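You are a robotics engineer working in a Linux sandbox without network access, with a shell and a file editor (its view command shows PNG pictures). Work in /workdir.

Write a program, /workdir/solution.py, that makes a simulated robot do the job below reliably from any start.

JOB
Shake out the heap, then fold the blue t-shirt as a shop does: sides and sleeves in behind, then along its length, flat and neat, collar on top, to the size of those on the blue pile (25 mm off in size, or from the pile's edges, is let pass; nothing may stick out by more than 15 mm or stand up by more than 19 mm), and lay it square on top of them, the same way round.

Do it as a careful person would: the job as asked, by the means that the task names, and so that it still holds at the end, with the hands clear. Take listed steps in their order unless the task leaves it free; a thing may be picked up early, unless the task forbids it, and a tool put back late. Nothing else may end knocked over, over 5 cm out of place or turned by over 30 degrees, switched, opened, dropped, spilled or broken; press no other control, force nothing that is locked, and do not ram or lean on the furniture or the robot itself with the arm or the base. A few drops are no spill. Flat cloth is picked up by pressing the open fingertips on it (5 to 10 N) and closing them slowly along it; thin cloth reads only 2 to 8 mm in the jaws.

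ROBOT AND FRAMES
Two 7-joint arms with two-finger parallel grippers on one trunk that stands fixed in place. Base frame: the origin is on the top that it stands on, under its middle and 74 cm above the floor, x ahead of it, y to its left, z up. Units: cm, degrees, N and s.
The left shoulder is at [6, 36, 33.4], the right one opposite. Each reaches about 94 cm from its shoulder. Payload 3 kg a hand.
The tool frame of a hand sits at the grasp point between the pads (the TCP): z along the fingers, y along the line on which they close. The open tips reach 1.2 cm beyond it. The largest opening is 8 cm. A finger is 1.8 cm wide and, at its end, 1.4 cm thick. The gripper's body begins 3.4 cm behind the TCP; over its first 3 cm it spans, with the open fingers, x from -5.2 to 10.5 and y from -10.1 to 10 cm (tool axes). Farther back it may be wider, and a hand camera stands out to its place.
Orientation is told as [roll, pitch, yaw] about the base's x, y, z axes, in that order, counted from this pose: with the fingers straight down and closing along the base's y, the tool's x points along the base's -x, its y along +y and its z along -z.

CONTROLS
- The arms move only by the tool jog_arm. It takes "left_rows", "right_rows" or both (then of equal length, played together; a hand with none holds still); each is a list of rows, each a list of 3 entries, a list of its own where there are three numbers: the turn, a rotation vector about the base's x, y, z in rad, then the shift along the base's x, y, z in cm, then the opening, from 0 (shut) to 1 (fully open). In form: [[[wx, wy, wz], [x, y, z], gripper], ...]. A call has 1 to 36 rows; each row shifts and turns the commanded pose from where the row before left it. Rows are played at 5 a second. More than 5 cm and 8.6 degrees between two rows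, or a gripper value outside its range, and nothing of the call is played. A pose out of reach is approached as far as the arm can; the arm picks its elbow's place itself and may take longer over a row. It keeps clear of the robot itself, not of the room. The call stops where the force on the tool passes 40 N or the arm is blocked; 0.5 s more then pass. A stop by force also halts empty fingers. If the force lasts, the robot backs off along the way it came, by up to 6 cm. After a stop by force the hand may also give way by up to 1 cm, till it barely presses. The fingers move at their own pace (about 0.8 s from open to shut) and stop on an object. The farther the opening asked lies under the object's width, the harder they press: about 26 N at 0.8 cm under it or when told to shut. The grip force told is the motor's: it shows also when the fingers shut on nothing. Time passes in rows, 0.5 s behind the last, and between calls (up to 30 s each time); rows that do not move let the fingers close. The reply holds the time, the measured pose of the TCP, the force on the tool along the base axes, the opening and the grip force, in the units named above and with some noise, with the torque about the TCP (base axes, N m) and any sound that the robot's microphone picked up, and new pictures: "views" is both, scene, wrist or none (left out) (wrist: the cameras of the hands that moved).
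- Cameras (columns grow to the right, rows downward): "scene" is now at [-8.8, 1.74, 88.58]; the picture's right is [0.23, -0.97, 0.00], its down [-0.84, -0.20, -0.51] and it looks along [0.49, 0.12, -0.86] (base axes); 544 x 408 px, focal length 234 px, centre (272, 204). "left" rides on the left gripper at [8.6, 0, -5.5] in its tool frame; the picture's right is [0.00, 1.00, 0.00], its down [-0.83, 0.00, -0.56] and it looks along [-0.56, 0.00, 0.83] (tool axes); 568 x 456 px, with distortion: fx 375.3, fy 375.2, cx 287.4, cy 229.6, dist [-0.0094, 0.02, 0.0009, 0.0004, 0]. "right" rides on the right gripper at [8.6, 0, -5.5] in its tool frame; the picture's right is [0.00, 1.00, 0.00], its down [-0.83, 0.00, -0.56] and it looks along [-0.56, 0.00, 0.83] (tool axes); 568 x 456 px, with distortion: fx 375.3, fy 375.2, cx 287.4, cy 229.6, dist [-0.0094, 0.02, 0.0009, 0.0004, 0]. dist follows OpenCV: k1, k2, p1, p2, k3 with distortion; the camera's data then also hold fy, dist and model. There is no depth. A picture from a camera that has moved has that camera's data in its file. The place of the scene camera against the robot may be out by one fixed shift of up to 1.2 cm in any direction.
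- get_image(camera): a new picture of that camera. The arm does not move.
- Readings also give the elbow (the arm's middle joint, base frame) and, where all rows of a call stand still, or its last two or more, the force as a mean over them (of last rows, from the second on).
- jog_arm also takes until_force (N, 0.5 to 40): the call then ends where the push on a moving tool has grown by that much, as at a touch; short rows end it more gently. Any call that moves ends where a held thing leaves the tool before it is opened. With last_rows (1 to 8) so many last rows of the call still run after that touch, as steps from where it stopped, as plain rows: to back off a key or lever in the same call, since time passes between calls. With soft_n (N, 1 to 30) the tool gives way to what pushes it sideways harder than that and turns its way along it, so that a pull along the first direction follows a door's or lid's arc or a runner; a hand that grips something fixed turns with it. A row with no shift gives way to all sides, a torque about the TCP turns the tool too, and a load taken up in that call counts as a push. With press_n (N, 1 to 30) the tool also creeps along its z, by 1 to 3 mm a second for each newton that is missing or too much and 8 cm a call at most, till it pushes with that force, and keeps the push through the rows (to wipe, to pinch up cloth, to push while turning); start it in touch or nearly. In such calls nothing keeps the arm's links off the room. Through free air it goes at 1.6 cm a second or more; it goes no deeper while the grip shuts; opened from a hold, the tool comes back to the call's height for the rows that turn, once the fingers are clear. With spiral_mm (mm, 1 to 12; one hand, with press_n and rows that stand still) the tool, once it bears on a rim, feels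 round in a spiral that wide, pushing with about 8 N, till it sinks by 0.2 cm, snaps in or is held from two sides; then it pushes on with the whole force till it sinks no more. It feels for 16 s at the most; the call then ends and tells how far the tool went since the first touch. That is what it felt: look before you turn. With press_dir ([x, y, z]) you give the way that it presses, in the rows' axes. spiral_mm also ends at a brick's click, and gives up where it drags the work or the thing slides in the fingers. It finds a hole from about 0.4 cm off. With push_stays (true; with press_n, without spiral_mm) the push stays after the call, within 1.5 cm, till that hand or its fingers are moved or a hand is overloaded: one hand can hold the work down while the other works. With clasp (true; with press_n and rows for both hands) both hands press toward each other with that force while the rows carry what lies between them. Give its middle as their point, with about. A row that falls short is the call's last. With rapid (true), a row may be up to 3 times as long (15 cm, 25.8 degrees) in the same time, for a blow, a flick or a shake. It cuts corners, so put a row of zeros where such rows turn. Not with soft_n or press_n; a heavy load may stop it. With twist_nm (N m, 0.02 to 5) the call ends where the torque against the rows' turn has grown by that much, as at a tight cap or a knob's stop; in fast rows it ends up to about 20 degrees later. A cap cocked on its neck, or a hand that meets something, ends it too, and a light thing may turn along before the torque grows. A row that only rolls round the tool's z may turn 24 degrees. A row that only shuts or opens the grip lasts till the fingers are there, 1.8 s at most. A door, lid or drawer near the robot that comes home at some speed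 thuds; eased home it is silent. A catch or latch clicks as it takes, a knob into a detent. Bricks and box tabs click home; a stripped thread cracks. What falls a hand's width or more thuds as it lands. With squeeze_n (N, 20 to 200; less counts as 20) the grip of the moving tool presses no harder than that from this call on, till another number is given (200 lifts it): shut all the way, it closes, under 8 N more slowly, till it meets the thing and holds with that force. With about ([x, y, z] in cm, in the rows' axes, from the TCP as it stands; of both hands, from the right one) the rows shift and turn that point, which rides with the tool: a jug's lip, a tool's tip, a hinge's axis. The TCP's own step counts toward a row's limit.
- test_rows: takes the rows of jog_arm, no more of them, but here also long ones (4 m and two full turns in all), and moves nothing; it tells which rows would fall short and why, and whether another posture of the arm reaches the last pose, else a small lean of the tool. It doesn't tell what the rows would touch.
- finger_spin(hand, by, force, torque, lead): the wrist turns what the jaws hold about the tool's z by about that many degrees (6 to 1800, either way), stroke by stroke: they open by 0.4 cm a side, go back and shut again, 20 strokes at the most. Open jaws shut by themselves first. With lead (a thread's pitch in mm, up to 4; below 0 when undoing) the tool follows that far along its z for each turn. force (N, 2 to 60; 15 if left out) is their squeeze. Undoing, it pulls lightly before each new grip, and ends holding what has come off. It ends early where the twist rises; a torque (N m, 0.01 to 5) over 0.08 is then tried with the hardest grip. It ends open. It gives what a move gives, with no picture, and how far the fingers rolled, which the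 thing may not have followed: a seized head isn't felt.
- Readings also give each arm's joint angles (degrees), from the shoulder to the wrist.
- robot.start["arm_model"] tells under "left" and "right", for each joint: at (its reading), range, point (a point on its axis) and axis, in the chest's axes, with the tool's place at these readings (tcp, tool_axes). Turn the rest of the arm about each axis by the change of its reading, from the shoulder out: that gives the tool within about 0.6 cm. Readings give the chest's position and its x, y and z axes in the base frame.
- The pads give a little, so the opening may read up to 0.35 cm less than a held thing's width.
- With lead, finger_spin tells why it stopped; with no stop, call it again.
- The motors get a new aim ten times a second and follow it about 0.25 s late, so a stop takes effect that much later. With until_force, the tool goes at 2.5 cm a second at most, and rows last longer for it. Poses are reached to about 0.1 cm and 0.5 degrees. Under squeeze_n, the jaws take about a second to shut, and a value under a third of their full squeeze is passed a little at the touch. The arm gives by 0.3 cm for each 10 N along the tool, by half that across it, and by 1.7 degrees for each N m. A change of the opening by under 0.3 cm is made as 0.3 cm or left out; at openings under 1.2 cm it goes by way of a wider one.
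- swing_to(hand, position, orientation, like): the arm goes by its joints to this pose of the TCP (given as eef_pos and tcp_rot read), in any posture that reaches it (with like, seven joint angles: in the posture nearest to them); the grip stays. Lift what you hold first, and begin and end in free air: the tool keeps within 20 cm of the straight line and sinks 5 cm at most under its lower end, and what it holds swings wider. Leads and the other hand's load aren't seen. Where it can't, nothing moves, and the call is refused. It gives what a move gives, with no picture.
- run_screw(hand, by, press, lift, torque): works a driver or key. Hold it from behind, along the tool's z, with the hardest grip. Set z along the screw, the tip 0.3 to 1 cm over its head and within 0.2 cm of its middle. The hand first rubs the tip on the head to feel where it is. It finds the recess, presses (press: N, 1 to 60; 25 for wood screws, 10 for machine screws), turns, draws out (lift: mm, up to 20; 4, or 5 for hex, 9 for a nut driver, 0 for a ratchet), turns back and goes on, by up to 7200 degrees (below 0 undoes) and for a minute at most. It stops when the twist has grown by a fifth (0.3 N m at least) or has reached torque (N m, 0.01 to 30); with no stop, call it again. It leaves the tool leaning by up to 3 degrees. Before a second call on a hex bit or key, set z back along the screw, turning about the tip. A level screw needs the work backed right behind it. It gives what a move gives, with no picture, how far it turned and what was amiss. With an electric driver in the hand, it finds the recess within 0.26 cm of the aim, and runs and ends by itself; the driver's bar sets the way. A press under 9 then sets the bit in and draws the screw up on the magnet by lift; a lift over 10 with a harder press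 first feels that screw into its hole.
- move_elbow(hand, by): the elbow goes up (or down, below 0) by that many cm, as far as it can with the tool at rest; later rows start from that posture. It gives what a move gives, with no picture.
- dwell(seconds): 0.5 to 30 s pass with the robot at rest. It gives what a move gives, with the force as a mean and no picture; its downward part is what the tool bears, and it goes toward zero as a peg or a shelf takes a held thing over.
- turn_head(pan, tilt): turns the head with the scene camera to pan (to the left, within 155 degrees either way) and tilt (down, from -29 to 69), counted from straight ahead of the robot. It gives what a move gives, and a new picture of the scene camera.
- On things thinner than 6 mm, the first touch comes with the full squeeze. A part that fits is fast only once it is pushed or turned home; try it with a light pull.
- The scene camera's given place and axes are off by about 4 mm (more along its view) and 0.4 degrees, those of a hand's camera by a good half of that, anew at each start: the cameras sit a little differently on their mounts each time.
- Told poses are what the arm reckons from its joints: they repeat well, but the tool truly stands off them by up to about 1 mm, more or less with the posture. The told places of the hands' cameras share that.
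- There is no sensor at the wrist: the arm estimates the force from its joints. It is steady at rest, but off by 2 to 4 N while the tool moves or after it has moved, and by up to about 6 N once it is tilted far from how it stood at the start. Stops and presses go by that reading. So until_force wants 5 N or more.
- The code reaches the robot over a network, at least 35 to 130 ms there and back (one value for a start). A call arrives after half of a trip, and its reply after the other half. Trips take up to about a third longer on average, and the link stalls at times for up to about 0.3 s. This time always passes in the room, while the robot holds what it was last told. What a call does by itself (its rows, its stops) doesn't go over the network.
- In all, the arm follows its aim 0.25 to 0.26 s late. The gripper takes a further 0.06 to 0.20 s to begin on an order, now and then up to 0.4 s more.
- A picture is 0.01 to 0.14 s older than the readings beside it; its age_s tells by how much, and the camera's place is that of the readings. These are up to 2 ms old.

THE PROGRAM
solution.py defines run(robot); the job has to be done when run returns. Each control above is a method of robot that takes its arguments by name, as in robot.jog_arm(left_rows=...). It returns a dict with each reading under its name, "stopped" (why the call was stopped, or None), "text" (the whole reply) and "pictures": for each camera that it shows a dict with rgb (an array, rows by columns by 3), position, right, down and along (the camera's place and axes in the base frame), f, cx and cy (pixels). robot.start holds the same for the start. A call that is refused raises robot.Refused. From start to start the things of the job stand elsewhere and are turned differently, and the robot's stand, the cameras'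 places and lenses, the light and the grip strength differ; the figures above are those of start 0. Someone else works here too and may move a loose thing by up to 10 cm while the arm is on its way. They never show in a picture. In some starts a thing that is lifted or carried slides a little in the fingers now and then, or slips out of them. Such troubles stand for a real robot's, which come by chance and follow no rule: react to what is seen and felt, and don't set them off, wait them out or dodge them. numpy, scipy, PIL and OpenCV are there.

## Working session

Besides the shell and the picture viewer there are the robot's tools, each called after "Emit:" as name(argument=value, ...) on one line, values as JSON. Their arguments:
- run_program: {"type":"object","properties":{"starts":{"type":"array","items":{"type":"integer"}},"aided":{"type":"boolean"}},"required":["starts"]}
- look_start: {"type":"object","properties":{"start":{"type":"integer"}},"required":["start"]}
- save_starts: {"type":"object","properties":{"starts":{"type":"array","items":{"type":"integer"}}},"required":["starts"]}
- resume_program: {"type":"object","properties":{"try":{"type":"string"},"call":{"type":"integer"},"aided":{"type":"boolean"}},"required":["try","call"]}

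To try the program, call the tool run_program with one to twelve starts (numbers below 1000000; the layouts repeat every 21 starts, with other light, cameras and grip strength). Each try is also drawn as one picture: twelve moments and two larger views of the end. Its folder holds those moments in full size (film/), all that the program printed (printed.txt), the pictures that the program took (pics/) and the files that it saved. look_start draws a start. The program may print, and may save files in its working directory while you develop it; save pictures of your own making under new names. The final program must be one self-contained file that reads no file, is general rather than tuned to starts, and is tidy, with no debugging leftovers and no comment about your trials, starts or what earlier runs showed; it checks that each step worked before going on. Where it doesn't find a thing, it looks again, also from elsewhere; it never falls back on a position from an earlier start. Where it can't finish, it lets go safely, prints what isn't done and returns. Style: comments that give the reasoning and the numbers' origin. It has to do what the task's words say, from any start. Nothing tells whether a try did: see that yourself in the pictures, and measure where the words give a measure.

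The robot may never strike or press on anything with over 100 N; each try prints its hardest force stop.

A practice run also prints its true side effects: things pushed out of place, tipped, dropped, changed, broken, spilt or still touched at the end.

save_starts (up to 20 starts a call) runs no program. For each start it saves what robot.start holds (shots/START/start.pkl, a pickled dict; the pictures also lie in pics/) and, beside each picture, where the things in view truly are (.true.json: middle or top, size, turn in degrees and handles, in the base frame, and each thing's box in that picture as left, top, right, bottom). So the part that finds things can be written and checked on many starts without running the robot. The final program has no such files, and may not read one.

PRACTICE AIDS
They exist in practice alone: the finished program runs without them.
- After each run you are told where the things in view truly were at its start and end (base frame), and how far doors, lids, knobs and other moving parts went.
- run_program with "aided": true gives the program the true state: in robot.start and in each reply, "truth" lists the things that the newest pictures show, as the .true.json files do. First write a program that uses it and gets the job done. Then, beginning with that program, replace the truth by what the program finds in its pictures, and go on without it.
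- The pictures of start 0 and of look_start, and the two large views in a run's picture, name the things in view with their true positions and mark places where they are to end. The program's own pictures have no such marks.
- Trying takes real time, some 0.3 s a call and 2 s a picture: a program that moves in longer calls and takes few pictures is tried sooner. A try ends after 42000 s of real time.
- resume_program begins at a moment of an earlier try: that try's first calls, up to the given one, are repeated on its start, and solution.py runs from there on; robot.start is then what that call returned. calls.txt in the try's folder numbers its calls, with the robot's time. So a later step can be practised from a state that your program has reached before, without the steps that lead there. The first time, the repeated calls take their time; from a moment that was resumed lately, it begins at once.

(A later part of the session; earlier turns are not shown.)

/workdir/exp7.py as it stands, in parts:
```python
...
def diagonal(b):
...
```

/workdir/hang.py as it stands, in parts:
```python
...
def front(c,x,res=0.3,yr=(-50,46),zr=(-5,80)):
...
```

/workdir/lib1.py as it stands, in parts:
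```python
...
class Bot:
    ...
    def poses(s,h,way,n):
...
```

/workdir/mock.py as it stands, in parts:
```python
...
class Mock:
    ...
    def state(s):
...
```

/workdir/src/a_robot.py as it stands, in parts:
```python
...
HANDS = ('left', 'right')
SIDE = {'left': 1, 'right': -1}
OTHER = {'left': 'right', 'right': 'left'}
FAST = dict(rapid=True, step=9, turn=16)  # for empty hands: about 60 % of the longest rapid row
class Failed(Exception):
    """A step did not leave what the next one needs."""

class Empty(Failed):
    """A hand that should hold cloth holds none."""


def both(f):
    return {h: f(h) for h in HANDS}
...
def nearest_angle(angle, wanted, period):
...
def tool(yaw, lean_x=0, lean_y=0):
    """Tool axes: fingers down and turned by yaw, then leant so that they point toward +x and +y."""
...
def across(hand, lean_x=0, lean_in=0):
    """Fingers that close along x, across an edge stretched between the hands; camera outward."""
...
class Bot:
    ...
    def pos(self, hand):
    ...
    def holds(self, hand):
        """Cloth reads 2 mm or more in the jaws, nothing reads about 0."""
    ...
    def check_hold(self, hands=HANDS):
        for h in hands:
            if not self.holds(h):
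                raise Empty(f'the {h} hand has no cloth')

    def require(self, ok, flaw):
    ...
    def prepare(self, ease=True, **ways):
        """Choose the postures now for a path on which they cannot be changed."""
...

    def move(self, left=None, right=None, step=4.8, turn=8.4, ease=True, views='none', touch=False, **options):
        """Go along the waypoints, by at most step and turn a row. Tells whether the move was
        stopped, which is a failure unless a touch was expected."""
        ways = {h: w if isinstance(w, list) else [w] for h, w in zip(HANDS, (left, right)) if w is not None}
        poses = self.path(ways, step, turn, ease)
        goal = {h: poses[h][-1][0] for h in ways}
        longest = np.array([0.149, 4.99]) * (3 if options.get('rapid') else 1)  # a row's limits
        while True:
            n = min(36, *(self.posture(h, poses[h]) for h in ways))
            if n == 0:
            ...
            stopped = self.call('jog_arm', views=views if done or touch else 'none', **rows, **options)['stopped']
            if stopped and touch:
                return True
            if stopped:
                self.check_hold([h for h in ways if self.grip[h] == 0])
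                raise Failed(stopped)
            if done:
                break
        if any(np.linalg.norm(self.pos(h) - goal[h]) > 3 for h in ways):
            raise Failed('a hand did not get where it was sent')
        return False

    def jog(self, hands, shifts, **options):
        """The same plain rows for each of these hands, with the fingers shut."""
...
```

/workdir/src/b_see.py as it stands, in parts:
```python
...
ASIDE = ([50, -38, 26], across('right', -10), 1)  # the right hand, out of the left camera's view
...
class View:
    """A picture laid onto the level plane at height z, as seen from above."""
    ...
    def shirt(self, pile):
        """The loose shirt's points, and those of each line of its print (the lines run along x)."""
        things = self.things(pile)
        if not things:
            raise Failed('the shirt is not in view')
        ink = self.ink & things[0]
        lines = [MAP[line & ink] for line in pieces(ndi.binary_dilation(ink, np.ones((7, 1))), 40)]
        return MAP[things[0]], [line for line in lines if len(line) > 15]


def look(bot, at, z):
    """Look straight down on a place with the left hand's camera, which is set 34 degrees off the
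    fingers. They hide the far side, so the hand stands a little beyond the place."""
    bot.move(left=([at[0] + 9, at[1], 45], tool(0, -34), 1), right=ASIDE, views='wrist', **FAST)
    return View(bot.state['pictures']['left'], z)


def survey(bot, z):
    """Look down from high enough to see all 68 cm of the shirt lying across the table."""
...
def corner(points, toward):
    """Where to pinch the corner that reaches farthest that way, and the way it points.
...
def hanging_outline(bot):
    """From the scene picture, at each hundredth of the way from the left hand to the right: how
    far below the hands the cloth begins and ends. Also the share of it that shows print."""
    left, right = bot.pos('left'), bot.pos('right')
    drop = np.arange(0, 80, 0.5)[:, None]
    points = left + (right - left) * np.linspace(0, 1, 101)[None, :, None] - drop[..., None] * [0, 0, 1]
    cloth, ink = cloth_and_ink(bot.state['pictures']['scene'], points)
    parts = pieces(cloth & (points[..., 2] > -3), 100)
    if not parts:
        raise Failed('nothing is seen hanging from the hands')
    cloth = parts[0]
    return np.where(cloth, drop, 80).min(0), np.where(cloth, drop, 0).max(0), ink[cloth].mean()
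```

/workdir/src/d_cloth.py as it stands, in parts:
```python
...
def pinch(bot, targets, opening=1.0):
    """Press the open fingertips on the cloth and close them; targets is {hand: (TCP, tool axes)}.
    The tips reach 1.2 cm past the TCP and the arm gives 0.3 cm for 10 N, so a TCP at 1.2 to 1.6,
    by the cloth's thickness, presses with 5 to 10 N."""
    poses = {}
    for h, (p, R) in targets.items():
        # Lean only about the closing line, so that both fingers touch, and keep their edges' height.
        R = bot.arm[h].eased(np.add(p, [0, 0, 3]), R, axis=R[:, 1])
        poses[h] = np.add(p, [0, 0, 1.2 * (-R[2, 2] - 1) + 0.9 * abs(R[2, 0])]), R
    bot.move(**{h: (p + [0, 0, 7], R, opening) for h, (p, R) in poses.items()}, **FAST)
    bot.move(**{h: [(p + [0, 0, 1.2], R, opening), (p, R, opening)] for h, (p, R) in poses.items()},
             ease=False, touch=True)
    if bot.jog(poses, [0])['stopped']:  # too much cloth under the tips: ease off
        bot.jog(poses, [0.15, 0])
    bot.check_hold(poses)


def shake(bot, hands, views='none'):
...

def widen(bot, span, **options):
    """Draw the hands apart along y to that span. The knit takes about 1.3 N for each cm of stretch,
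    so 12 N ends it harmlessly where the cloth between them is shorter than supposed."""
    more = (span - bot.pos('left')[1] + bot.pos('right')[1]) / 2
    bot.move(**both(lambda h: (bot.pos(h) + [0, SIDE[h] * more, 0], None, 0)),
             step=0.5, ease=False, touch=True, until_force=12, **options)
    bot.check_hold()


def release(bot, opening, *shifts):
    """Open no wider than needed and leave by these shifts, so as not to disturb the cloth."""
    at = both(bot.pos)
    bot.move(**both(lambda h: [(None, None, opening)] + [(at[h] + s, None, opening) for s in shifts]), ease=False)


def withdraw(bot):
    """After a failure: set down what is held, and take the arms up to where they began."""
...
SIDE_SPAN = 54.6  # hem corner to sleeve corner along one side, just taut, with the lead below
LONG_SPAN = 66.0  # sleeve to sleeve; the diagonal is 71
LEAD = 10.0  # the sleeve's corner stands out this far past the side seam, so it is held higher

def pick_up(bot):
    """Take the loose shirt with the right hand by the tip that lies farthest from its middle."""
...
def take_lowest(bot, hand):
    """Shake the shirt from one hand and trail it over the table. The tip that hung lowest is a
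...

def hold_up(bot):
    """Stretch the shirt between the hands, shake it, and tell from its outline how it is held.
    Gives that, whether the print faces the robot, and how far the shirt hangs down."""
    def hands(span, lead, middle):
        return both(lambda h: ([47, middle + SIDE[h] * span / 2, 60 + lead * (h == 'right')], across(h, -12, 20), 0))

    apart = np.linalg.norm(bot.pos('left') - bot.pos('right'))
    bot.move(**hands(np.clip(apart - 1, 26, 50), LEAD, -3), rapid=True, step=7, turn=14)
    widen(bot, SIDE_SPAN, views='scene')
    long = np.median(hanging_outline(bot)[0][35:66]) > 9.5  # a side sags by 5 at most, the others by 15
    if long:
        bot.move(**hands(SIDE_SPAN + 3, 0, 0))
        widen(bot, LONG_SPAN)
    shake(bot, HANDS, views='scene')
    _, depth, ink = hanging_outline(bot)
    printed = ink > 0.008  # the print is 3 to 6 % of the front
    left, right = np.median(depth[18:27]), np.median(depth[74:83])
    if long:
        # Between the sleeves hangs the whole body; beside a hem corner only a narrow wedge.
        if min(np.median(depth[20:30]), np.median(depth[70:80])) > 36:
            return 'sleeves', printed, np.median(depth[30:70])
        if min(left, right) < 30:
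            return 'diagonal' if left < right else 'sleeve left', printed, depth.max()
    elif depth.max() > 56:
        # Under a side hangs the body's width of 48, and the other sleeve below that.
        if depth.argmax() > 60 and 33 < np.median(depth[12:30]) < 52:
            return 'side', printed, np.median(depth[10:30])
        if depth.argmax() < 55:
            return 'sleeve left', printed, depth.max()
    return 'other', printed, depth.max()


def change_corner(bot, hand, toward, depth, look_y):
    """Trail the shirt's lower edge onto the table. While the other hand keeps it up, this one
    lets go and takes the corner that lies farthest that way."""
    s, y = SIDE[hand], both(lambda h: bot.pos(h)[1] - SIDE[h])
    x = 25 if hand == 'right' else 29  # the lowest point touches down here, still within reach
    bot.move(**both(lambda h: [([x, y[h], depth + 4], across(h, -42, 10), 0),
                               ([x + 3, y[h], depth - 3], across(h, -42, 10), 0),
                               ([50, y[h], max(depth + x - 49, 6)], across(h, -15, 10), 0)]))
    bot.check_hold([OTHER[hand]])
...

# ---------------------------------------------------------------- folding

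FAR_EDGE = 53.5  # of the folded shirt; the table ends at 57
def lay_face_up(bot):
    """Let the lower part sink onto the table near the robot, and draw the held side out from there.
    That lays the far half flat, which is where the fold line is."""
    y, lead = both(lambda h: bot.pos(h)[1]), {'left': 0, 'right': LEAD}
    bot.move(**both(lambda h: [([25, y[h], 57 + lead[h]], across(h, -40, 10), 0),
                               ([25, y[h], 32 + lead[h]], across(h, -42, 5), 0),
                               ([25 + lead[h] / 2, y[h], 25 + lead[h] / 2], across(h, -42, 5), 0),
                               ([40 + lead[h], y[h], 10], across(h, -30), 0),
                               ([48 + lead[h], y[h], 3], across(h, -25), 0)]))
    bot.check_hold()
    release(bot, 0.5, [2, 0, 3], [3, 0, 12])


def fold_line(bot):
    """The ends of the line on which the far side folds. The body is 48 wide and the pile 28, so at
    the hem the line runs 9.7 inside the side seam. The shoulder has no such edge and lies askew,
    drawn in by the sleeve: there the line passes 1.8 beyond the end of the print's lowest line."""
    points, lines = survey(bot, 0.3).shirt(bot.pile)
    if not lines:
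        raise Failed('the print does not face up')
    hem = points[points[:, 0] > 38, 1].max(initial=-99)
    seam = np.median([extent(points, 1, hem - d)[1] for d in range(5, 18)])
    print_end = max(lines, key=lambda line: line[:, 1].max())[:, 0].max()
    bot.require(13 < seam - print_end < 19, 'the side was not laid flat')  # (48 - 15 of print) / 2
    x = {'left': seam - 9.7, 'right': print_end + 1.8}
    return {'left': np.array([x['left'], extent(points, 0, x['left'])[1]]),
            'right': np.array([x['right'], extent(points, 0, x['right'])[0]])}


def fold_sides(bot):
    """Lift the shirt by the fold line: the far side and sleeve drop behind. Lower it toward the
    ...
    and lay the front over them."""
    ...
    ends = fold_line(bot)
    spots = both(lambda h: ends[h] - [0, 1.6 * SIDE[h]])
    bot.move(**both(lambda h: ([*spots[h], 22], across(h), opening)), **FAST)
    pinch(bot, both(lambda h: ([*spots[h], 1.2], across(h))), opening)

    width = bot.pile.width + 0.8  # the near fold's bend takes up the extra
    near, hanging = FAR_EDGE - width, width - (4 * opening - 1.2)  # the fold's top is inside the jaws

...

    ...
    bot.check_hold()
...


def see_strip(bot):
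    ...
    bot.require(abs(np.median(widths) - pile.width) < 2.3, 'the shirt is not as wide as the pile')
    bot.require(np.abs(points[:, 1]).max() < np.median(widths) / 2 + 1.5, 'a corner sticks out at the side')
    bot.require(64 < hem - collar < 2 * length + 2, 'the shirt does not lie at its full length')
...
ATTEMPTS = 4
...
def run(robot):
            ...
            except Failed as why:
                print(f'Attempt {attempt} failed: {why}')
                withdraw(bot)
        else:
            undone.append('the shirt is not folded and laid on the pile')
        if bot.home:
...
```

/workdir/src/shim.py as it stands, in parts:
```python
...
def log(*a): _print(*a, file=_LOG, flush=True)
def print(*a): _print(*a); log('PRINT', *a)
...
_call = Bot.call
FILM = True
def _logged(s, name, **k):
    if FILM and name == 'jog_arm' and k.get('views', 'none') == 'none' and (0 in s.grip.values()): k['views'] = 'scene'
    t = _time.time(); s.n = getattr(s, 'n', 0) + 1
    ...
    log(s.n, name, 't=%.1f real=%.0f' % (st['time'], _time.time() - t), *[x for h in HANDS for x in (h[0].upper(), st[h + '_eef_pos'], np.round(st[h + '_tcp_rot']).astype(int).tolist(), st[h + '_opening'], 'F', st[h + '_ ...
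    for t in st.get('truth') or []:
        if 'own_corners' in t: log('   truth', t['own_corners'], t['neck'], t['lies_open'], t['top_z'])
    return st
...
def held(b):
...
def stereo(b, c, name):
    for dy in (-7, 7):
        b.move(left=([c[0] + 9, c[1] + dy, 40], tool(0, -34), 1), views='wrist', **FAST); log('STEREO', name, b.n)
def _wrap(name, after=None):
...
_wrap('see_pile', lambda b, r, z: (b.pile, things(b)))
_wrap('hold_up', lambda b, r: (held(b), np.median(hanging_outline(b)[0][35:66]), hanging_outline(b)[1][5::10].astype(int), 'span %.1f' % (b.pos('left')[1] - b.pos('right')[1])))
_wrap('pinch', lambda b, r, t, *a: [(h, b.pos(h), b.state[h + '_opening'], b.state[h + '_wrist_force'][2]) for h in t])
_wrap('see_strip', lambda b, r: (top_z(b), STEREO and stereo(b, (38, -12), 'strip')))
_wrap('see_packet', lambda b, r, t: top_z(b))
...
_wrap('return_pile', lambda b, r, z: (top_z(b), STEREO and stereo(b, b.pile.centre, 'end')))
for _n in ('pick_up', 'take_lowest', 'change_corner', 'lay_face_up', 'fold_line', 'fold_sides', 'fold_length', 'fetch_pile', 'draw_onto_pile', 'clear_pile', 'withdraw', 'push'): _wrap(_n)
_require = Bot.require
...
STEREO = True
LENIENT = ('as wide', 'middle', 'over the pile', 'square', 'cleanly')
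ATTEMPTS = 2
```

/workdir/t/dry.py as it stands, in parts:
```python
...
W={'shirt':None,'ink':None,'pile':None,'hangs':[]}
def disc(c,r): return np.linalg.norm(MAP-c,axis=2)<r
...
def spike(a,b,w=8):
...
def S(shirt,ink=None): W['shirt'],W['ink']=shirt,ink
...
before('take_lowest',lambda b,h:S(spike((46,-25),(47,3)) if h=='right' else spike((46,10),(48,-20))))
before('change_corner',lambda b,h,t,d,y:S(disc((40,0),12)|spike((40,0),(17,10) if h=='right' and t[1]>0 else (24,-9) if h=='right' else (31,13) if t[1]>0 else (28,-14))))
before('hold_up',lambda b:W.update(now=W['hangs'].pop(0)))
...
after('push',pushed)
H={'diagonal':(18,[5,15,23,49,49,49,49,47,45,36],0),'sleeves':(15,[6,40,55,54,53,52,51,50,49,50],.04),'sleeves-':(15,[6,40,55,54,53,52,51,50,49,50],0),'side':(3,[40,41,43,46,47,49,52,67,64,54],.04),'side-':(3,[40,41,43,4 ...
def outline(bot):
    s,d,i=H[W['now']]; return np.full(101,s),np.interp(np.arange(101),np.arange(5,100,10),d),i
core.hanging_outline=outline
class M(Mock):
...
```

```bash
cd /workdir; for s in 0 1 3 4 6 7 8 9 10 11; do ./lg 017_start$s 150 | grep -v "truth\|^ \|^==" | grep -B2 "Setting the shirt" | sed "s/^/$s: /" | sed -E 's/ F \[[^]]*\]//g' | cut -c1-150; done
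```

```text
0: 142 jog_arm t=341.8 real=43 L [36.15,-11.82,32.03] [-18,17,-83] 7.97 R [50.06,-32.01,25.05] [15,-10,89] 0.41 
0: 143 jog_arm t=343.4 real=19 L [36.24,-13.96,28.91] [-14,16,-77] 7.97 R [50.06,-32.0,25.03] [15,-10,89] 0.41 
0: PRINT Setting the shirt down: a hand did not get where it was sent
1: 49 jog_arm t=125.0 real=50 L [36.04,-11.99,32.02] [-17,17,-82] 8.0 R [50.05,-31.97,23.97] [15,-10,89] 0.46 
1: 50 jog_arm t=125.9 real=14 L [37.55,-15.43,29.14] [-8,13,-73] 8.0 R [50.06,-31.95,23.95] [15,-10,89] 0.46 
1: PRINT Setting the shirt down: a hand did not get where it was sent
3: 76 swing_to t=191.4 real=29 L [50.05,32.05,20.94] [-15,-10,-89] 0.63 R [35.98,-0.01,31.96] [17,17,82] 7.99 
3: 77 jog_arm t=192.8 real=21 L [49.99,32.17,20.94] [-15,-10,-89] 0.63 R [38.08,18.12,16.74] [5,7,72] 7.99 
3: PRINT Setting the shirt down: a hand did not get where it was sent
4: 106 swing_to t=261.3 real=19 L [35.98,-12.02,32.04] [-18,17,-83] 7.98 R [49.98,-32.07,26.46] [16,-10,89] 0.56 
4: 107 jog_arm t=262.1 real=11 L [36.98,-14.45,29.92] [-11,15,-75] 7.98 R [49.99,-32.04,26.46] [15,-10,89] 0.56 
4: PRINT Setting the shirt down: a hand did not get where it was sent
6: 72 swing_to t=173.1 real=28 L [36.05,-12.09,32.06] [-17,17,-82] 8.02 R [50.06,-32.07,23.98] [15,-10,89] 0.38 
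6: 73 jog_arm t=173.8 real=12 L [37.02,-14.99,29.76] [-9,14,-74] 8.02 R [50.05,-32.06,23.97] [15,-10,89] 0.38 
6: PRINT Setting the shirt down: a hand did not get where it was sent
6: --
6: 131 jog_arm t=305.3 real=30 L [23.85,-26.18,9.43] [0,1,-46] 8.02 R [50.05,-32.05,31.53] [15,-10,89] 0.46 
6: 132 jog_arm t=306.1 real=15 L [23.87,-26.23,8.98] [0,1,-46] 8.02 R [50.07,-32.03,31.53] [15,-10,89] 0.46 
6: PRINT Setting the shirt down: a hand did not get where it was sent
6: --
6: 207 swing_to t=486.6 real=11 L [36.05,-11.96,32.01] [-18,17,-83] 8.02 R [49.97,-32.02,26.76] [15,-10,89] 0.38 
6: 208 jog_arm t=487.4 real=6 L [37.24,-14.78,29.78] [-10,14,-75] 8.02 R [50.0,-31.97,26.78] [15,-10,89] 0.38 
6: PRINT Setting the shirt down: a hand did not get where it was sent
6: --
6: 232 jog_arm t=541.3 real=42 L [50.02,32.09,12.01] [-15,-10,-89] 0.68 R [36.08,0.0,32.09] [17,17,83] 8.02 
6: 233 jog_arm t=542.7 real=15 L [50.0,32.09,12.05] [-15,-10,-89] 0.68 R [42.42,17.26,18.11] [1,5,52] 8.02 
6: PRINT Setting the shirt down: a hand did not get where it was sent
6: --
6: 259 jog_arm t=599.2 real=33 L [49.99,32.02,14.53] [-15,-10,-89] 0.68 R [35.98,0.09,31.98] [18,17,83] 8.02 
6: 260 jog_arm t=600.5 real=15 L [50.01,32.01,14.58] [-15,-10,-89] 0.68 R [42.43,16.9,18.45] [1,6,50] 8.02 
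6: PRINT Setting the shirt down: a hand did not get where it was sent
6: --
6: 286 jog_arm t=658.3 real=33 L [50.0,32.0,12.57] [-16,-10,-89] 0.49 R [36.15,0.01,32.05] [18,17,83] 8.02 
6: 287 jog_arm t=659.7 real=17 L [49.99,32.04,12.56] [-16,-10,-89] 0.49 R [39.51,16.82,17.99] [4,9,61] 8.02 
6: PRINT Setting the shirt down: a hand did not get where it was sent
7: 74 swing_to t=174.4 real=21 L [35.95,-12.01,31.98] [-18,17,-83] 8.0 R [50.01,-32.0,26.51] [15,-10,89] 0.47 
7: 75 jog_arm t=175.2 real=14 L [36.8,-14.74,29.96] [-11,14,-75] 8.0 R [50.01,-31.98,26.53] [15,-10,89] 0.47 
7: PRINT Setting the shirt down: a hand did not get where it was sent
9: 59 jog_arm t=144.6 real=51 L [36.03,-11.98,31.99] [-18,17,-83] 7.98 R [49.99,-32.07,30.55] [15,-10,89] 0.44 
9: 60 jog_arm t=146.2 real=25 L [21.44,-26.38,11.71] [-2,3,-60] 7.98 R [50.1,-32.03,30.62] [15,-10,89] 0.44 
9: PRINT Setting the shirt down: a hand did not get where it was sent
9: --
9: 234 jog_arm t=592.5 real=17 L [23.39,-25.04,9.19] [0,1,-51] 8.0 R [49.97,-31.96,29.47] [15,-10,89] 0.38 
9: 235 jog_arm t=594.1 real=18 L [23.31,-25.14,8.62] [0,1,-50] 8.0 R [50.0,-31.92,29.48] [15,-10,89] 0.38 
9: PRINT Setting the shirt down: a hand did not get where it was sent
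```

```bash
cd /workdir; cp -r src src_017; cat t/sub.py; python3 - <<'EOF'
import re
p='src/d_cloth.py'; s=open(p).read()
def rep(a,b):
    global s
    assert s.count(a)==1,(s.count(a),a); s=s.replace(a,b)
def cut(start,end,new):
    global s
    i=s.index(start); j=s.index(end,i); s=s[:i]+new+s[j:]
cut("    bot.move(**{h: [(p + [0, 0, 1.2], R, opening)","    bot.check_hold(poses)",
'''    # Slowly over the last 2 cm, or the touch is a blow; then shut by 1 cm a row, sinking a trace.
    steps = [(z, opening) for z in (2, 1.2, 0.7, 0.35, 0.1, 0, 0)]
    steps += [(-0.01 * k, g) for k, g in enumerate(np.arange(opening - 0.12, 0.15, -0.12), 1)]
    steps.append((steps[-1][0], 0))
    if bot.move(**{h: [(p + [0, 0, z], R, g) for z, g in steps] for h, (p, R) in poses.items()}, ease=False, touch=True):
        bot.jog(poses, [0.1, 0])  # too much cloth under the tips: ease off, and shut
''')
cut("def widen(","def release(",
'''def widen(bot, span, **options):
    """Draw the hands apart along y to that span, or till the cloth is taut; gives the span reached.
    8 N is twice the error of the force reading, and stretches the knit by about 4 cm."""
    more = (span - bot.pos('left')[1] + bot.pos('right')[1]) / 2
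    bot.move(**both(lambda h: (bot.pos(h) + [0, SIDE[h] * more, 0], None, 0)),
             step=0.5, ease=False, touch=True, until_force=8, **options)
    bot.check_hold()
    return bot.pos('left')[1] - bot.pos('right')[1]


''')
rep('''LONG_SPAN = 66.0  # sleeve to sleeve; the diagonal is 71
''','''LONG_SPAN = 77.0  # draws the diagonal taut, which is the longest way across the shirt
''')
cut("def hold_up(","# ---------------------------------------------------------------- folding",
'''def hold_up(bot):
    """Stretch the shirt between the hands, shake it, and tell from its outline how it is held.
    Gives that, and how far below the hands the corner hangs that is to be taken next."""
    def hands(span, lead=0, middle=0):
        return both(lambda h: ([47, middle + SIDE[h] * span / 2, 60 + lead * (h == 'right')], across(h, -12, 20), 0))

    apart = np.linalg.norm(bot.pos('left') - bot.pos('right'))
    bot.move(**hands(np.clip(apart - 1, 26, 50)), rapid=True, step=7, turn=14)
    span = widen(bot, LONG_SPAN)
    long = span > 63  # a side is taut at 60 or less, the two sleeves at 66 or more
    bot.move(**(hands(span - 3) if long else hands(min(span - 2, SIDE_SPAN), LEAD, -3)))
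    shake(bot, HANDS, views='scene')
    depth, ink = hanging_outline(bot)
    lowest = depth.max()

    def at(percent, within=4):
        return np.median(depth[percent - within:percent + within + 1])

    if lowest < 24:  # even folded in half, the shirt would hang lower
        return 'tangled', lowest
    if long and min(at(25), at(75)) > 43:  # between the sleeves hangs the body's whole length
        return 'sleeves', at(50, 20)
    if long and lowest > 35 and min(at(10), at(90)) < 20:  # beside a hem corner hangs only a thin wedge
        return 'diagonal' if at(10, 8) < at(90, 8) else 'mirrored', lowest
    # Under a side hangs the body's width of 48, then the other sleeve, then the shoulders.
    if not long and span > 49 and 30 < at(37, 12) < 51 and lowest > 55 and depth.argmax() > 55 and at(90) > 40:
        return 'side, front' if ink > 0.008 else 'side, back', at(30, 10)  # the print is 3 to 6 % of the front
    return 'other', lowest


def change_corner(bot, hand, slant, depth):
    """Trail the shirt's lower edge onto the table. While the other hand keeps it up, this one lets
    go and takes the corner that hung lowest, counting slant cm more for each cm to the left."""
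    s, y = SIDE[hand], both(lambda h: bot.pos(h)[1] - SIDE[h])
    x = 25 if hand == 'right' else 29  # the lowest point touches down here, still within reach
    bot.move(**both(lambda h: [([x, y[h], depth + 4], across(h, -42, 10), 0),
                               ([x + 3, y[h], depth - 3], across(h, -42, 10), 0),
                               ([50, y[h], max(depth + x - 49, 6)], across(h, -15, 10), 0)]))
    bot.check_hold([OTHER[hand]])
    bot.move(**{hand: [(None, None, 1), (bot.pos(hand) + [0, 0, 8], None, 1),
                       ([36, 6 * s + 11 * slant, 32], tool(-80 * s, -20, 14 * s), 1)]}, views='wrist', **FAST)
    spot, way = corner(View(bot.state['pictures'][hand], 0.5).shirt(bot.pile)[0], [-1, slant])
    pinch(bot, {hand: ([*spot, 1.3], tool(nearest_angle(way, -45 * s, 90)))})


# For each hold: the hand that changes, and the slant that singles out its next corner. The way leads
# from the mirrored diagonal to both sleeves, on to a diagonal, and on to a side. From a side that
# shows the back, the other hem corner gives the other diagonal.
NEXT = {'mirrored': ('right', -0.6), 'sleeves': ('left', 1), 'diagonal': ('right', 0.6), 'side, back': ('left', 1)}


def shake_out(bot):
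    """Work from whatever the hands hold to the side hold with the print toward the robot."""
    took, mishaps = ['left', 'right'], 0  # the hands in the order in which they took hold
    for _ in range(20):
        try:
            holding = [h for h in HANDS if bot.holds(h)]
            if not holding:
                took.append('right')
                pick_up(bot)
            elif len(holding) == 1:
                took.append(OTHER[holding[0]])
                take_lowest(bot, holding[0])
            else:
                hold, depth = hold_up(bot)
                if hold == 'side, front':
                    return
                if hold == 'tangled':  # the hand that has more layers lets go
                    bot.move(**{max(HANDS, key=lambda h: bot.state[h + '_opening']): (None, None, 1)})
                    continue
                hand, slant = NEXT.get(hold, (None, 0))
                if hand is None or took[-2:] == [hand, hand]:  # the older grip may be a poor one
                    hand = OTHER[took[-1]]
                    slant = 0.6 * SIDE[hand]
                took.append(hand)
                change_corner(bot, hand, slant, depth)
            mishaps = 0
        except Failed as why:
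            print('Taking hold again:', why)
            mishaps += 1
            if mishaps > 1:
                withdraw(bot)
    raise Failed('the shirt could not be shaken out')


''')
cut("    y, lead = both(lambda h: bot.pos(h)[1])","    bot.check_hold()\n    release(bot, 0.5, [2, 0, 3]",
'''    y, lead, end = both(lambda h: bot.pos(h)[1]), {'left': 0, 'right': LEAD}, {'left': 53, 'right': 58}
    bot.move(**both(lambda h: [([25, y[h], 57 + lead[h]], across(h, -40, 10), 0),
                               ([25, y[h], 32 + lead[h]], across(h, -42, 5), 0),
                               ([25 + lead[h] / 2, y[h], 25 + lead[h] / 2], across(h, -42, 5), 0),
                               ([end[h] - 8, y[h], 10], across(h, -30), 0),
                               ([end[h], y[h] - 0.6 * SIDE[h], 3], across(h, -25), 0)]))  # slack, or it snaps back
''')
rep("bot.require(13 < seam - print_end < 19, 'the side was not laid flat')  # (48 - 15 of print) / 2",
    "bot.require(13 < seam - print_end < 22, 'the side was not laid flat')  # 16.5 when it lies square")
rep("pinch(bot, both(lambda h: ([*spots[h], 1.2], across(h))), opening)",
    "pinch(bot, both(lambda h: ([*spots[h], 1.2 if h == 'left' else 1.3], across(h))), opening)")
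rep("spots = both(lambda h: ends[h] - [0, 1.6 * SIDE[h]])","spots = both(lambda h: ends[h] - [0, 2.0 if h == 'left' else -1.6])")
cut("    width = bot.pile.width + 0.8","    bot.check_hold()\n    release(bot, 0.35",
'''    # The near fold rolls as the hands go out again, so the width comes to half of their way out
    # plus half of their height at the turn, less 2.4 for the bends.
    width = bot.pile.width - 0.6
    turn, height = FAR_EDGE - width - 3.2, width + 1.5

    def way(span, *stations):
        return both(lambda h: [([x, -7 + SIDE[h] * span / 2, z], across(h, lean), 0) for x, z, lean in stations])

    top = (48, 52, -5)
    lay = [(turn + 11, height + 11, -25), *[(turn, height, -40)] * 4,  # wait for the cloth to swing in
           (turn + 6, height - 6, -40), (FAR_EDGE - 6, 6, -30), (FAR_EDGE, 2.4, -30)]
    bot.move(**way(np.linalg.norm(bot.pos('left') - bot.pos('right')), (42, 25, -10), top))
    bot.prepare(**way(60, top, *lay))
    span = widen(bot, 63.6, views='scene')  # the line is 67 long, less the two pinches: this draws it straight
    # The hem hangs straight down, by 38, only if its back was caught along with its front.
    bot.require(np.median(hanging_outline(bot)[0][2:7]) > 30, 'the hem was not caught by both layers')
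    bot.move(**way(span - 0.7, *lay))
''')
rep("bot.require(np.abs(points[:, 1]).max() < np.median(widths) / 2 + 1.5, 'a corner sticks out at the side')",
    "bot.require(np.abs(points[:, 1]).max() < np.median(widths) / 2 + 2, 'a corner sticks out at the side')")
rep('''                print(f'Attempt {attempt} failed: {why}')
                withdraw(bot)
''','''                print(f'Attempt {attempt} failed: {why}')
                if bot.home or attempt == ATTEMPTS or not any(bot.holds(h) for h in HANDS):
                    withdraw(bot)
''')
open(p,'w').write(s)

p='src/b_see.py'; s=open(p).read()
rep('''far below the hands the cloth begins and ends. Also the share of it that shows print."""''','''far below the hands the cloth ends. Also the share of it that shows print."""''')
rep("return np.where(cloth, drop, 80).min(0), np.where(cloth, drop, 0).max(0), ink[cloth].mean()","return np.where(cloth, drop, 0).max(0), ink[cloth].mean()")
rep("right=ASIDE, views='wrist', **FAST)\n    return View(bot.state['pictures']['left'], z)\n\n\ndef survey","right=ASIDE, views='wrist', exact=False, **FAST)\n    return View(bot.state['pictures']['left'], z)\n\n\ndef survey")
open(p,'w').write(s)

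p='src/a_robot.py'; s=open(p).read()
rep("""    def move(self, left=None, right=None, step=4.8, turn=8.4, ease=True, views='none', touch=False, **options):""",
"""    def move(self, left=None, right=None, step=4.8, turn=8.4, ease=True, views='none', touch=False,
             exact=True, **options):""")
rep("""        if any(np.linalg.norm(self.pos(h) - goal[h]) > 3 for h in ways):""","""        if exact and any(np.linalg.norm(self.pos(h) - goal[h]) > 3 for h in ways):""")
rep('''class Empty(Failed):
    """A hand that should hold cloth holds none."""


''','')
rep("raise Empty(","raise Failed(")
open(p,'w').write(s)

p='src/shim.py'; s=open(p).read()
rep("(held(b), np.median(hanging_outline(b)[0][35:66]), hanging_outline(b)[1][5::10].astype(int), 'span %.1f'","(held(b), hanging_outline(b)[0][5::10].astype(int), 'ink %.3f' % hanging_outline(b)[1], 'span %.1f'")
rep("STEREO and stereo(b, (38, -12), 'strip')","STEREO and stereo(b, (38, -2), 'strip')")
rep("views='wrist', **FAST); log('STEREO'","views='wrist', exact=False, **FAST); log('STEREO'")
rep("""    for t in st.get('truth') or []:
        if 'own_corners' in t: log(""","""    for c, p in (st.get('pictures') or {}).items(): log('   pic', c, int(p['rgb'][::37, ::41].sum()))
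    if st['time'] > CAP: print('CAP'); raise SystemExit
    for t in st.get('truth') or []:
        if 'own_corners' in t: log(""")
rep("for _n in ('pick_up',","_wrap('widen')\nfor _n in ('pick_up',")
rep("LENIENT = ('as wide', 'middle', 'over the pile', 'square', 'cleanly')","LENIENT = ('as wide', 'middle', 'over the pile', 'square', 'cleanly', 'sticks', 'full length', 'laid flat')\nCAP = 420")
rep("raise SystemExit","raise _Cap")
rep("FILM = True\n","FILM = True\nclass _Cap(Exception): pass\n")
s+='''
_run = run
def run(robot):
    try: _run(robot)
    except _Cap: pass
'''
open(p,'w').write(s)

p='t/dry.py'; s=open(p).read()
rep("lambda b,h,t,d,y:S(disc((40,0),12)|spike((40,0),(17,10) if h=='right' and t[1]>0 else (24,-9) if h=='right' else (31,13) if t[1]>0 else (28,-14))))","lambda b,h,t,d:S(disc((40,0),12)|spike((40,0),(17,10) if h=='right' and t>0 else (24,-9) if h=='right' else (31,13))))")
cut("H={'diagonal'","core.hanging_outline",'''H={'diagonal':(78,[2,8,16,40,43,42,41,37,31,22],0),'mirrored':(78,[2,8,16,40,43,42,41,37,31,22][::-1],0),'sleeves':(68,[6,40,55,54,53,52,51,50,49,50],.04),'sleeves-':(68,[6,40,55,54,53,52,51,50,49,50],0),'side':(58,[40,41,43,46,47,49,52,67,64,54],.04),'side-':(58,[40,41,43,46,47,49,52,67,64,54],0),'other':(45,[60]*10,0),'short':(68,[26]*10,0),'tangled':(68,[20]*10,0),'left':(58,[54,64,67,52,49,47,46,43,41,40],0)}
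_widen=core.widen
core.widen=lambda b,span,**k:_widen(b,min(span,H[W['now']][0]) if span>70 else span,**k)
def outline(bot):
    s,d,i=H[W['now']]; return np.interp(np.arange(101),np.arange(5,100,10),d),i
''')
open(p,'w').write(s)
EOF
./mk; cat t/dry2.py; cd t; python3 dry.py | cut -c1-170 | head -70
```

```text
def sub(f,a,b):
    f='/workdir/src/'+{'a':'a_robot.py','b':'b_see.py','c':'c_pile.py','d':'d_cloth.py'}.get(f,f)
    s=open(f).read(); assert s.count(a)==1,(f,a,s.count(a)); open(f,'w').write(s.replace(a,b))
from dry import *
import json,glob
homes=[((35.1,59.6),.7),((34.9,62),4.4),((34.4,57.2),2.9),((35.1,51.9),1.7),((33.4,56.4),-5.6),((33.4,59.5),7),((32.3,59.7),14),((32.4,61.6),8.9),((35.1,48.8),0),((32.4,62.4),-12.5),((32,48),-12),((35.5,63),14.5),((32,48),14)]
seqs=[['diagonal','side'],['sleeves','diagonal','side'],['sleeves-','diagonal','side'],['other','left','side-','diagonal','side'],['other','other','diagonal','side']]
for i,h in enumerate(homes):
    print('#',i,h,seqs[i%5]); go(h,seqs[i%5],shot=i,tip=[(29,17),(53,3),(50,25),(40,-8)][i%4],noise=0.8,seed=i)
    t=1 left [44. 52. 45.] q [  0  -5 -16 105 -11 112 -17] min x 7 min y 25 q4 123 
    t=1 right [ 50. -38.  26.] q [  8  -8 -10 137  -2  61 -91] min x 5 min y -38 q4 137 
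== pick_up 
    t=3 left [43. -0. 51.] q [ 28   4   8  87  22 107  35] min x 7 min y 8 q4 132 
    t=3 right [ 50. -38.  26.] q [  8  -8 -10 137  -2  61 -91] min x 10 min y -38 q4 139 
    t=6 left [47. 42. 40.] q [ 17 -28 -22 135 -11  72 -89] min x -1 min y 14 q4 135 
    t=6 right [ 40. -12.  28.] q [ 21 -19  14 147   6  52 -36] min x 2 min y -37 q4 148 
    t=8 right [32. 16. 20.] q [ 33  17  32 120 -12  46   5] min x 5 min y -33 q4 144 
    t=10 right [32. 16.  8.] q [ 38  30  25 121 -23  34  13] min x 19 min y -22 q4 121 
    t=11 right [32. 16.  1.] q [ 42  40  20 118 -28  27  16] min x 22 min y -18 q4 120 
== take_lowest ('right',)
    t=14 left [47. 33. 36.] q [ 21 -26 -15 140  -7  65 -79] min x -1 min y 35 q4 140 
    t=14 right [46. 10. 80.] q [ 20  -7  19  81  49  57 -60] min x 5 min y -33 q4 123 
    t=17 right [46. 10. 80.] q [ 19  -7  19  81  49  57 -60] min x 5 min y -33 q4 103 
    t=19 left [46. 18. 30.] q [ 28 -14  -1 138 -10  61 -57] min x 1 min y 19 q4 141 
    t=19 right [ 46. -38.  40.] q [ -1 -21  -5 129   7  83 -97] min x -0 min y -41 q4 129 
    t=22 left [47. -1.  8.] q [ 36  25   6 127  -5  29 -47] min x 10 min y 5 q4 138 
    t=24 left [47. -1.  1.] q [ 37  35   4 124  -7  21 -46] min x 23 min y 5 q4 126 
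== hold_up 
    t=28 left [47. 25. 60.] q [  9 -14  -4  95  21 109 -80] min x 4 min y 8 q4 136 
    t=28 right [ 47. -25.  60.] q [  5 -14  -1  95  22 109 -81] min x 2 min y -40 q4 127 
    t=30 left [47. 38. 60.] q [  3 -12 -14  92  16 115 -95] min x 6 min y 34 q4 95 
    t=30 right [ 47. -38.  60.] q [ -1 -12 -10  92  17 115 -96] min x 6 min y -45 q4 95 
    t=36 left [47. 37. 60.] q [  4 -13 -13  93  17 114 -93] min x 7 min y 38 q4 93 
    t=36 right [ 47. -37.  60.] q [  0 -13  -9  92  17 115 -94] min x 7 min y -44 q4 92 
    t=37 left [47. 37. 60.] q [  4 -13 -13  93  17 114 -93] min x 4 min y 38 q4 114 
    t=37 right [ 47. -37.  60.] q [  0 -13  -9  92  17 115 -94] min x 4 min y -44 q4 113 
== change_corner ('right', 0.6, np.float64(43.0))
    t=39 left [50. 36. 19.] q [   6    2   -9  136   11   57 -100] min x -7 min y 36 q4 140 
    t=39 right [ 50. -36.  19.] q [   2    2   -5  136   11   57 -100] min x -7 min y -43 q4 140 
    t=43 right [36.  1. 32.] q [ 23   3  25 115   5  87 -32] min x 8 min y -39 q4 136 
    t=45 right [20.  9.  8.] q [ 43  17  26 143 -20  23  16] min x 11 min y -29 q4 143 
    t=46 right [20.  9.  1.] q [ 51  29  16 139 -31  15  25] min x 17 min y -20 q4 142 
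== hold_up 
    t=50 left [47. 22. 60.] q [ 12 -14  -3  95  22 107 -76] min x 5 min y 31 q4 136 
    t=50 right [ 47. -22.  60.] q [  5 -14   2  95  23 107 -77] min x -3 min y -36 q4 153 
    t=53 left [47. 29. 60.] q [  9 -15  -8  95  19 110 -84] min x 6 min y 31 q4 95 
    t=53 right [ 47. -29.  60.] q [  2 -14  -3  95  20 111 -85] min x 6 min y -37 q4 95 
    t=56 left [47. 24. 60.] q [ 11 -14  -5  95  21 108 -79] min x 6 min y 33 q4 95 
    t=56 right [ 47. -30.  70.] q [  2  -9  -5  73  23 121 -84] min x 7 min y -39 q4 89 
    t=58 left [47. 24. 60.] q [ 11 -14  -5  95  21 108 -79] min x 4 min y 33 q4 116 
    t=58 right [ 47. -30.  70.] q [  2  -9  -6  73  23 121 -83] min x 3 min y -39 q4 102 
== lay_face_up 
    t=60 left [53. 24.  3.] q [ 10  33   3 120   5  52 -81] min x -6 min y 25 q4 158 
    t=60 right [ 58. -30.   3.] q [  5  37   2 111   2  57 -85] min x -7 min y -38 q4 147 
    t=65 left [56. 24. 15.] q [ 10  22   2 114   5  68 -80] min x 25 min y 25 q4 120 
    t=65 right [ 61. -30.  15.] q [  4  28   1 104   2  72 -85] min x 28 min y -34 q4 111 
== fold_sides 
    t=66 left [43.  0. 51.] q [ 19   4  17  87  21 107  36] min x 9 min y 8 q4 132 
    t=66 right [ 50. -38.  26.] q [  0  -8  -3 137  -1  61 -92] min x 10 min y -38 q4 139 
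    t=69 left [43. 21. 22.] q [ 16 -15   6 153   2  41 -69] min x 5 min y 10 q4 153 
    t=69 right [ 39. -33.  22.] q [  4 -27   1 164   1  48 -86] min x -1 min y -37 q4 164 
    t=70 left [43. 21.  8.] q [ 16   8   6 155  -3  16 -65] min x 11 min y 24 q4 156 
    t=70 right [ 39. -33.   9.] q [ -7   2  15 161 -42  31 -44] min x 7 min y -35 q4 163 
    t=72 left [43. 21.  1.] q [ 19  23   2 152  -8   5 -62] min x 21 min y 25 q4 154 
    t=72 right [ 39. -33.   2.] q [ -6  18   9 156 -72  24 -16] min x 18 min y -36 q4 160 
    t=74 left [48. 20. 52.] q [  7 -16  11 107   4  93 -73] min x 2 min y 23 q4 154 
    t=74 right [ 48. -34.  52.] q [ -9 -21   9 112   3  94 -90] min x 0 min y -36 q4 163 
    t=77 left [48. 25. 52.] q [  5 -19   7 110   3  94 -78] min x 4 min y 23 q4 110 
    t=77 right [ 48. -39.  52.] q [-11 -21   5 112   1  94 -95] min x 3 min y -38 q4 112 
    t=80 left [53. 24.  2.] q [  6  36   6 114   3  59 -80] min x -5 min y 26 q4 157 
    t=80 right [ 54. -38.   2.] q [ -9  35   7 117  -6  58 -88] min x -7 min y -39 q4 160 
    t=85 left [58. 24. 14.] q [  5  29   6 104   3  76 -80] min x 28 min y 26 q4 114 
    t=85 right [ 59. -38.  14.] q [ -9  28   7 106  -4  76 -89] min x 28 min y -39 q4 117 
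== see_strip 
    t=86 left [43.  0. 51.] q [ 14   5  22  87  21 107  36] min x 8 min y 8 q4 133 
    t=86 right [ 50. -38.  26.] q [-11  -8   8 137   1  61 -93] min x 10 min y -38 q4 139 
== fold_length 
    t=89 left [28.  7. 24.] q [  37  -26   19  160    6   42 -131] min x -1 min y 8 q4 160 
    t=89 right [ 52. -22.  24.] q [   0    6   16  123    4   70 -166] min x 10 min y -36 q4 136 
```

```bash
cd /workdir/t; sed -i "s/\['other','other','diagonal','side'\]/['other','short','tangled','mirrored','sleeves','diagonal','side']/" dry2.py; timeout 550 python3 dry2.py 2>&1 | grep -v "push\|^$" | cut -c1-200 | head -70
```

```text
# 0 ((35.1, 59.6), 0.7) ['diagonal', 'side']
The shirt lies folded on the pile.
  home ((35.1, 59.6), 0.7) end Rect(34.5 59.2 a=0.1 35.2x27.5) t=223 cpu=4
# 1 ((34.9, 62), 4.4) ['sleeves', 'diagonal', 'side']
The shirt lies folded on the pile.
  home ((34.9, 62), 4.4) end Rect(35.5 62.0 a=3.9 35.2x27.5) t=246 cpu=4
# 2 ((34.4, 57.2), 2.9) ['sleeves-', 'diagonal', 'side']
hold_up    t=72 right [ 47. -22.  60.] q [ 31 -15 -18  95  18 105 -73] min x -0 min y -41 q4 154 WALL 
hold_up    t=80 right [ 47. -30.  70.] q [ 29 -10 -27  73  19 120 -80] min x 4 min y -41 q4 102 WALL 
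The shirt lies folded on the pile.
  home ((34.4, 57.2), 2.9) end Rect(34.3 57.6 a=1.4 35.2x27.5) t=249 cpu=4
# 3 ((35.1, 51.9), 1.7) ['other', 'left', 'side-', 'diagonal', 'side']
The shirt lies folded on the pile.
  home ((35.1, 51.9), 1.7) end Rect(35.8 52.3 a=1.1 35.2x27.5) t=279 cpu=5
# 4 ((33.4, 56.4), -5.6) ['other', 'short', 'tangled', 'mirrored', 'sleeves', 'diagonal', 'side']
Taking hold again: there is no room for the arm
Taking hold again: there is no room for the arm
The shirt lies folded on the pile.
  home ((33.4, 56.4), -5.6) end Rect(32.9 56.7 a=-5.9 35.2x27.5) t=345 cpu=5
# 5 ((33.4, 59.5), 7) ['diagonal', 'side']
The shirt lies folded on the pile.
  home ((33.4, 59.5), 7) end Rect(32.0 59.5 a=4.0 35.2x27.5) t=223 cpu=4
# 6 ((32.3, 59.7), 14) ['sleeves', 'diagonal', 'side']
hold_up    t=74 right [ 47. -22.  60.] q [ 31 -15 -18  95  18 105 -73] min x -0 min y -41 q4 154 WALL 
hold_up    t=81 right [ 47. -30.  70.] q [ 29 -10 -27  73  19 120 -80] min x 4 min y -41 q4 102 WALL 
The shirt lies folded on the pile.
  home ((32.3, 59.7), 14) end Rect(33.3 60.7 a=18.4 35.2x27.4) t=249 cpu=4
# 7 ((32.4, 61.6), 8.9) ['sleeves-', 'diagonal', 'side']
The shirt lies folded on the pile.
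  home ((32.4, 61.6), 8.9) end Rect(33.0 60.5 a=7.8 35.2x27.5) t=242 cpu=4
# 8 ((35.1, 48.8), 0) ['other', 'left', 'side-', 'diagonal', 'side']
The shirt lies folded on the pile.
  home ((35.1, 48.8), 0) end Rect(34.5 48.6 a=0.9 34.8x27.2) t=288 cpu=5
# 9 ((32.4, 62.4), -12.5) ['other', 'short', 'tangled', 'mirrored', 'sleeves', 'diagonal', 'side']
hold_up    t=113 right [ 47. -25.  60.] q [-77  52 127  96 -20 108 -40] min x 11 min y -60 q4 162 WALL 
hold_up    t=116 right [ 47. -26.  60.] q [-78  52 127  95 -20 109 -40] min x 17 min y -56 q4 95 WALL 
hold_up    t=116 right [ 47. -26.  60.] q [-78  53 127  95 -20 109 -40] min x 17 min y -56 q4 95 WALL 
hold_up    t=117 right [ 47. -27.  60.] q [-78  53 127  95 -20 109 -40] min x 17 min y -57 q4 95 WALL 
hold_up    t=118 right [ 47. -27.  60.] q [-79  53 127  95 -20 110 -41] min x 17 min y -57 q4 95 WALL 
hold_up    t=119 right [ 47. -28.  60.] q [-79  54 127  95 -21 110 -41] min x 17 min y -57 q4 95 WALL 
hold_up    t=119 right [ 47. -28.  60.] q [-80  54 127  95 -21 110 -41] min x 17 min y -57 q4 95 WALL 
hold_up    t=120 right [ 47. -29.  60.] q [-80  54 127  95 -21 111 -42] min x 16 min y -57 q4 95 WALL 
hold_up    t=121 right [ 47. -29.  60.] q [-80  54 127  95 -21 111 -42] min x 16 min y -57 q4 95 WALL 
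hold_up    t=122 right [ 47. -30.  60.] q [-80  55 127  95 -21 112 -42] min x 16 min y -57 q4 95 WALL 
hold_up    t=123 right [ 47. -30.  60.] q [-81  55 127  94 -21 112 -43] min x 16 min y -58 q4 94 WALL 
hold_up    t=123 right [ 47. -31.  60.] q [-81  55 127  94 -22 113 -43] min x 16 min y -58 q4 94 WALL 
hold_up    t=124 right [ 47. -31.  60.] q [-81  55 127  94 -22 113 -43] min x 16 min y -58 q4 94 WALL 
hold_up    t=125 right [ 47. -32.  60.] q [-82  56 128  94 -22 113 -44] min x 16 min y -58 q4 94 WALL 
hold_up    t=126 right [ 47. -32.  60.] q [-82  56 128  94 -22 114 -44] min x 16 min y -58 q4 94 WALL 
hold_up    t=127 right [ 47. -33.  60.] q [-82  56 128  94 -22 114 -44] min x 16 min y -58 q4 94 WALL 
hold_up    t=127 right [ 47. -33.  60.] q [-82  56 128  93 -23 115 -45] min x 16 min y -58 q4 93 WALL 
hold_up    t=128 right [ 47. -34.  60.] q [-83  57 128  93 -23 115 -45] min x 15 min y -59 q4 93 WALL 
hold_up    t=129 right [ 47. -33.  60.] q [-82  56 128  94 -22 114 -44] min x 16 min y -58 q4 94 WALL 
hold_up    t=130 right [ 47. -33.  60.] q [-82  56 128  94 -22 114 -44] min x 14 min y -63 q4 114 WALL 
Taking hold again: there is no room for the arm
hold_up    t=132 right [ 47. -25.  60.] q [-77  52 127  95 -20 108 -40] min x 16 min y -57 q4 95 WALL 
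hold_up    t=133 right [ 47. -26.  60.] q [-78  52 127  95 -20 109 -40] min x 17 min y -56 q4 95 WALL 
hold_up    t=134 right [ 47. -26.  60.] q [-78  53 127  95 -20 109 -40] min x 17 min y -56 q4 95 WALL 
hold_up    t=135 right [ 47. -27.  60.] q [-78  53 127  95 -20 109 -40] min x 17 min y -56 q4 95 WALL 
hold_up    t=136 right [ 47. -27.  60.] q [-79  53 127  95 -20 110 -41] min x 17 min y -57 q4 95 WALL 
hold_up    t=136 right [ 47. -28.  60.] q [-79  54 127  95 -21 110 -41] min x 17 min y -57 q4 95 WALL 
hold_up    t=137 right [ 47. -28.  60.] q [-79  54 127  95 -21 111 -41] min x 17 min y -57 q4 95 WALL 
hold_up    t=138 right [ 47. -29.  60.] q [-80  54 127  95 -21 111 -42] min x 17 min y -57 q4 95 WALL 
hold_up    t=139 right [ 47. -29.  60.] q [-80  54 127  95 -21 111 -42] min x 16 min y -57 q4 95 WALL 
hold_up    t=140 right [ 47. -30.  60.] q [-80  55 127  95 -21 112 -42] min x 16 min y -57 q4 95 WALL 
hold_up    t=141 right [ 47. -30.  60.] q [-81  55 127  95 -21 112 -43] min x 16 min y -58 q4 95 WALL 
hold_up    t=141 right [ 47. -31.  60.] q [-81  55 127  94 -22 113 -43] min x 16 min y -58 q4 94 WALL 
hold_up    t=142 right [ 47. -31.  60.] q [-81  55 128  94 -22 113 -43] min x 16 min y -58 q4 94 WALL 
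hold_up    t=143 right [ 47. -32.  60.] q [-82  56 128  94 -22 113 -44] min x 16 min y -58 q4 94 WALL 
hold_up    t=144 right [ 47. -32.  60.] q [-82  56 128  94 -22 114 -44] min x 16 min y -58 q4 94 WALL 
```

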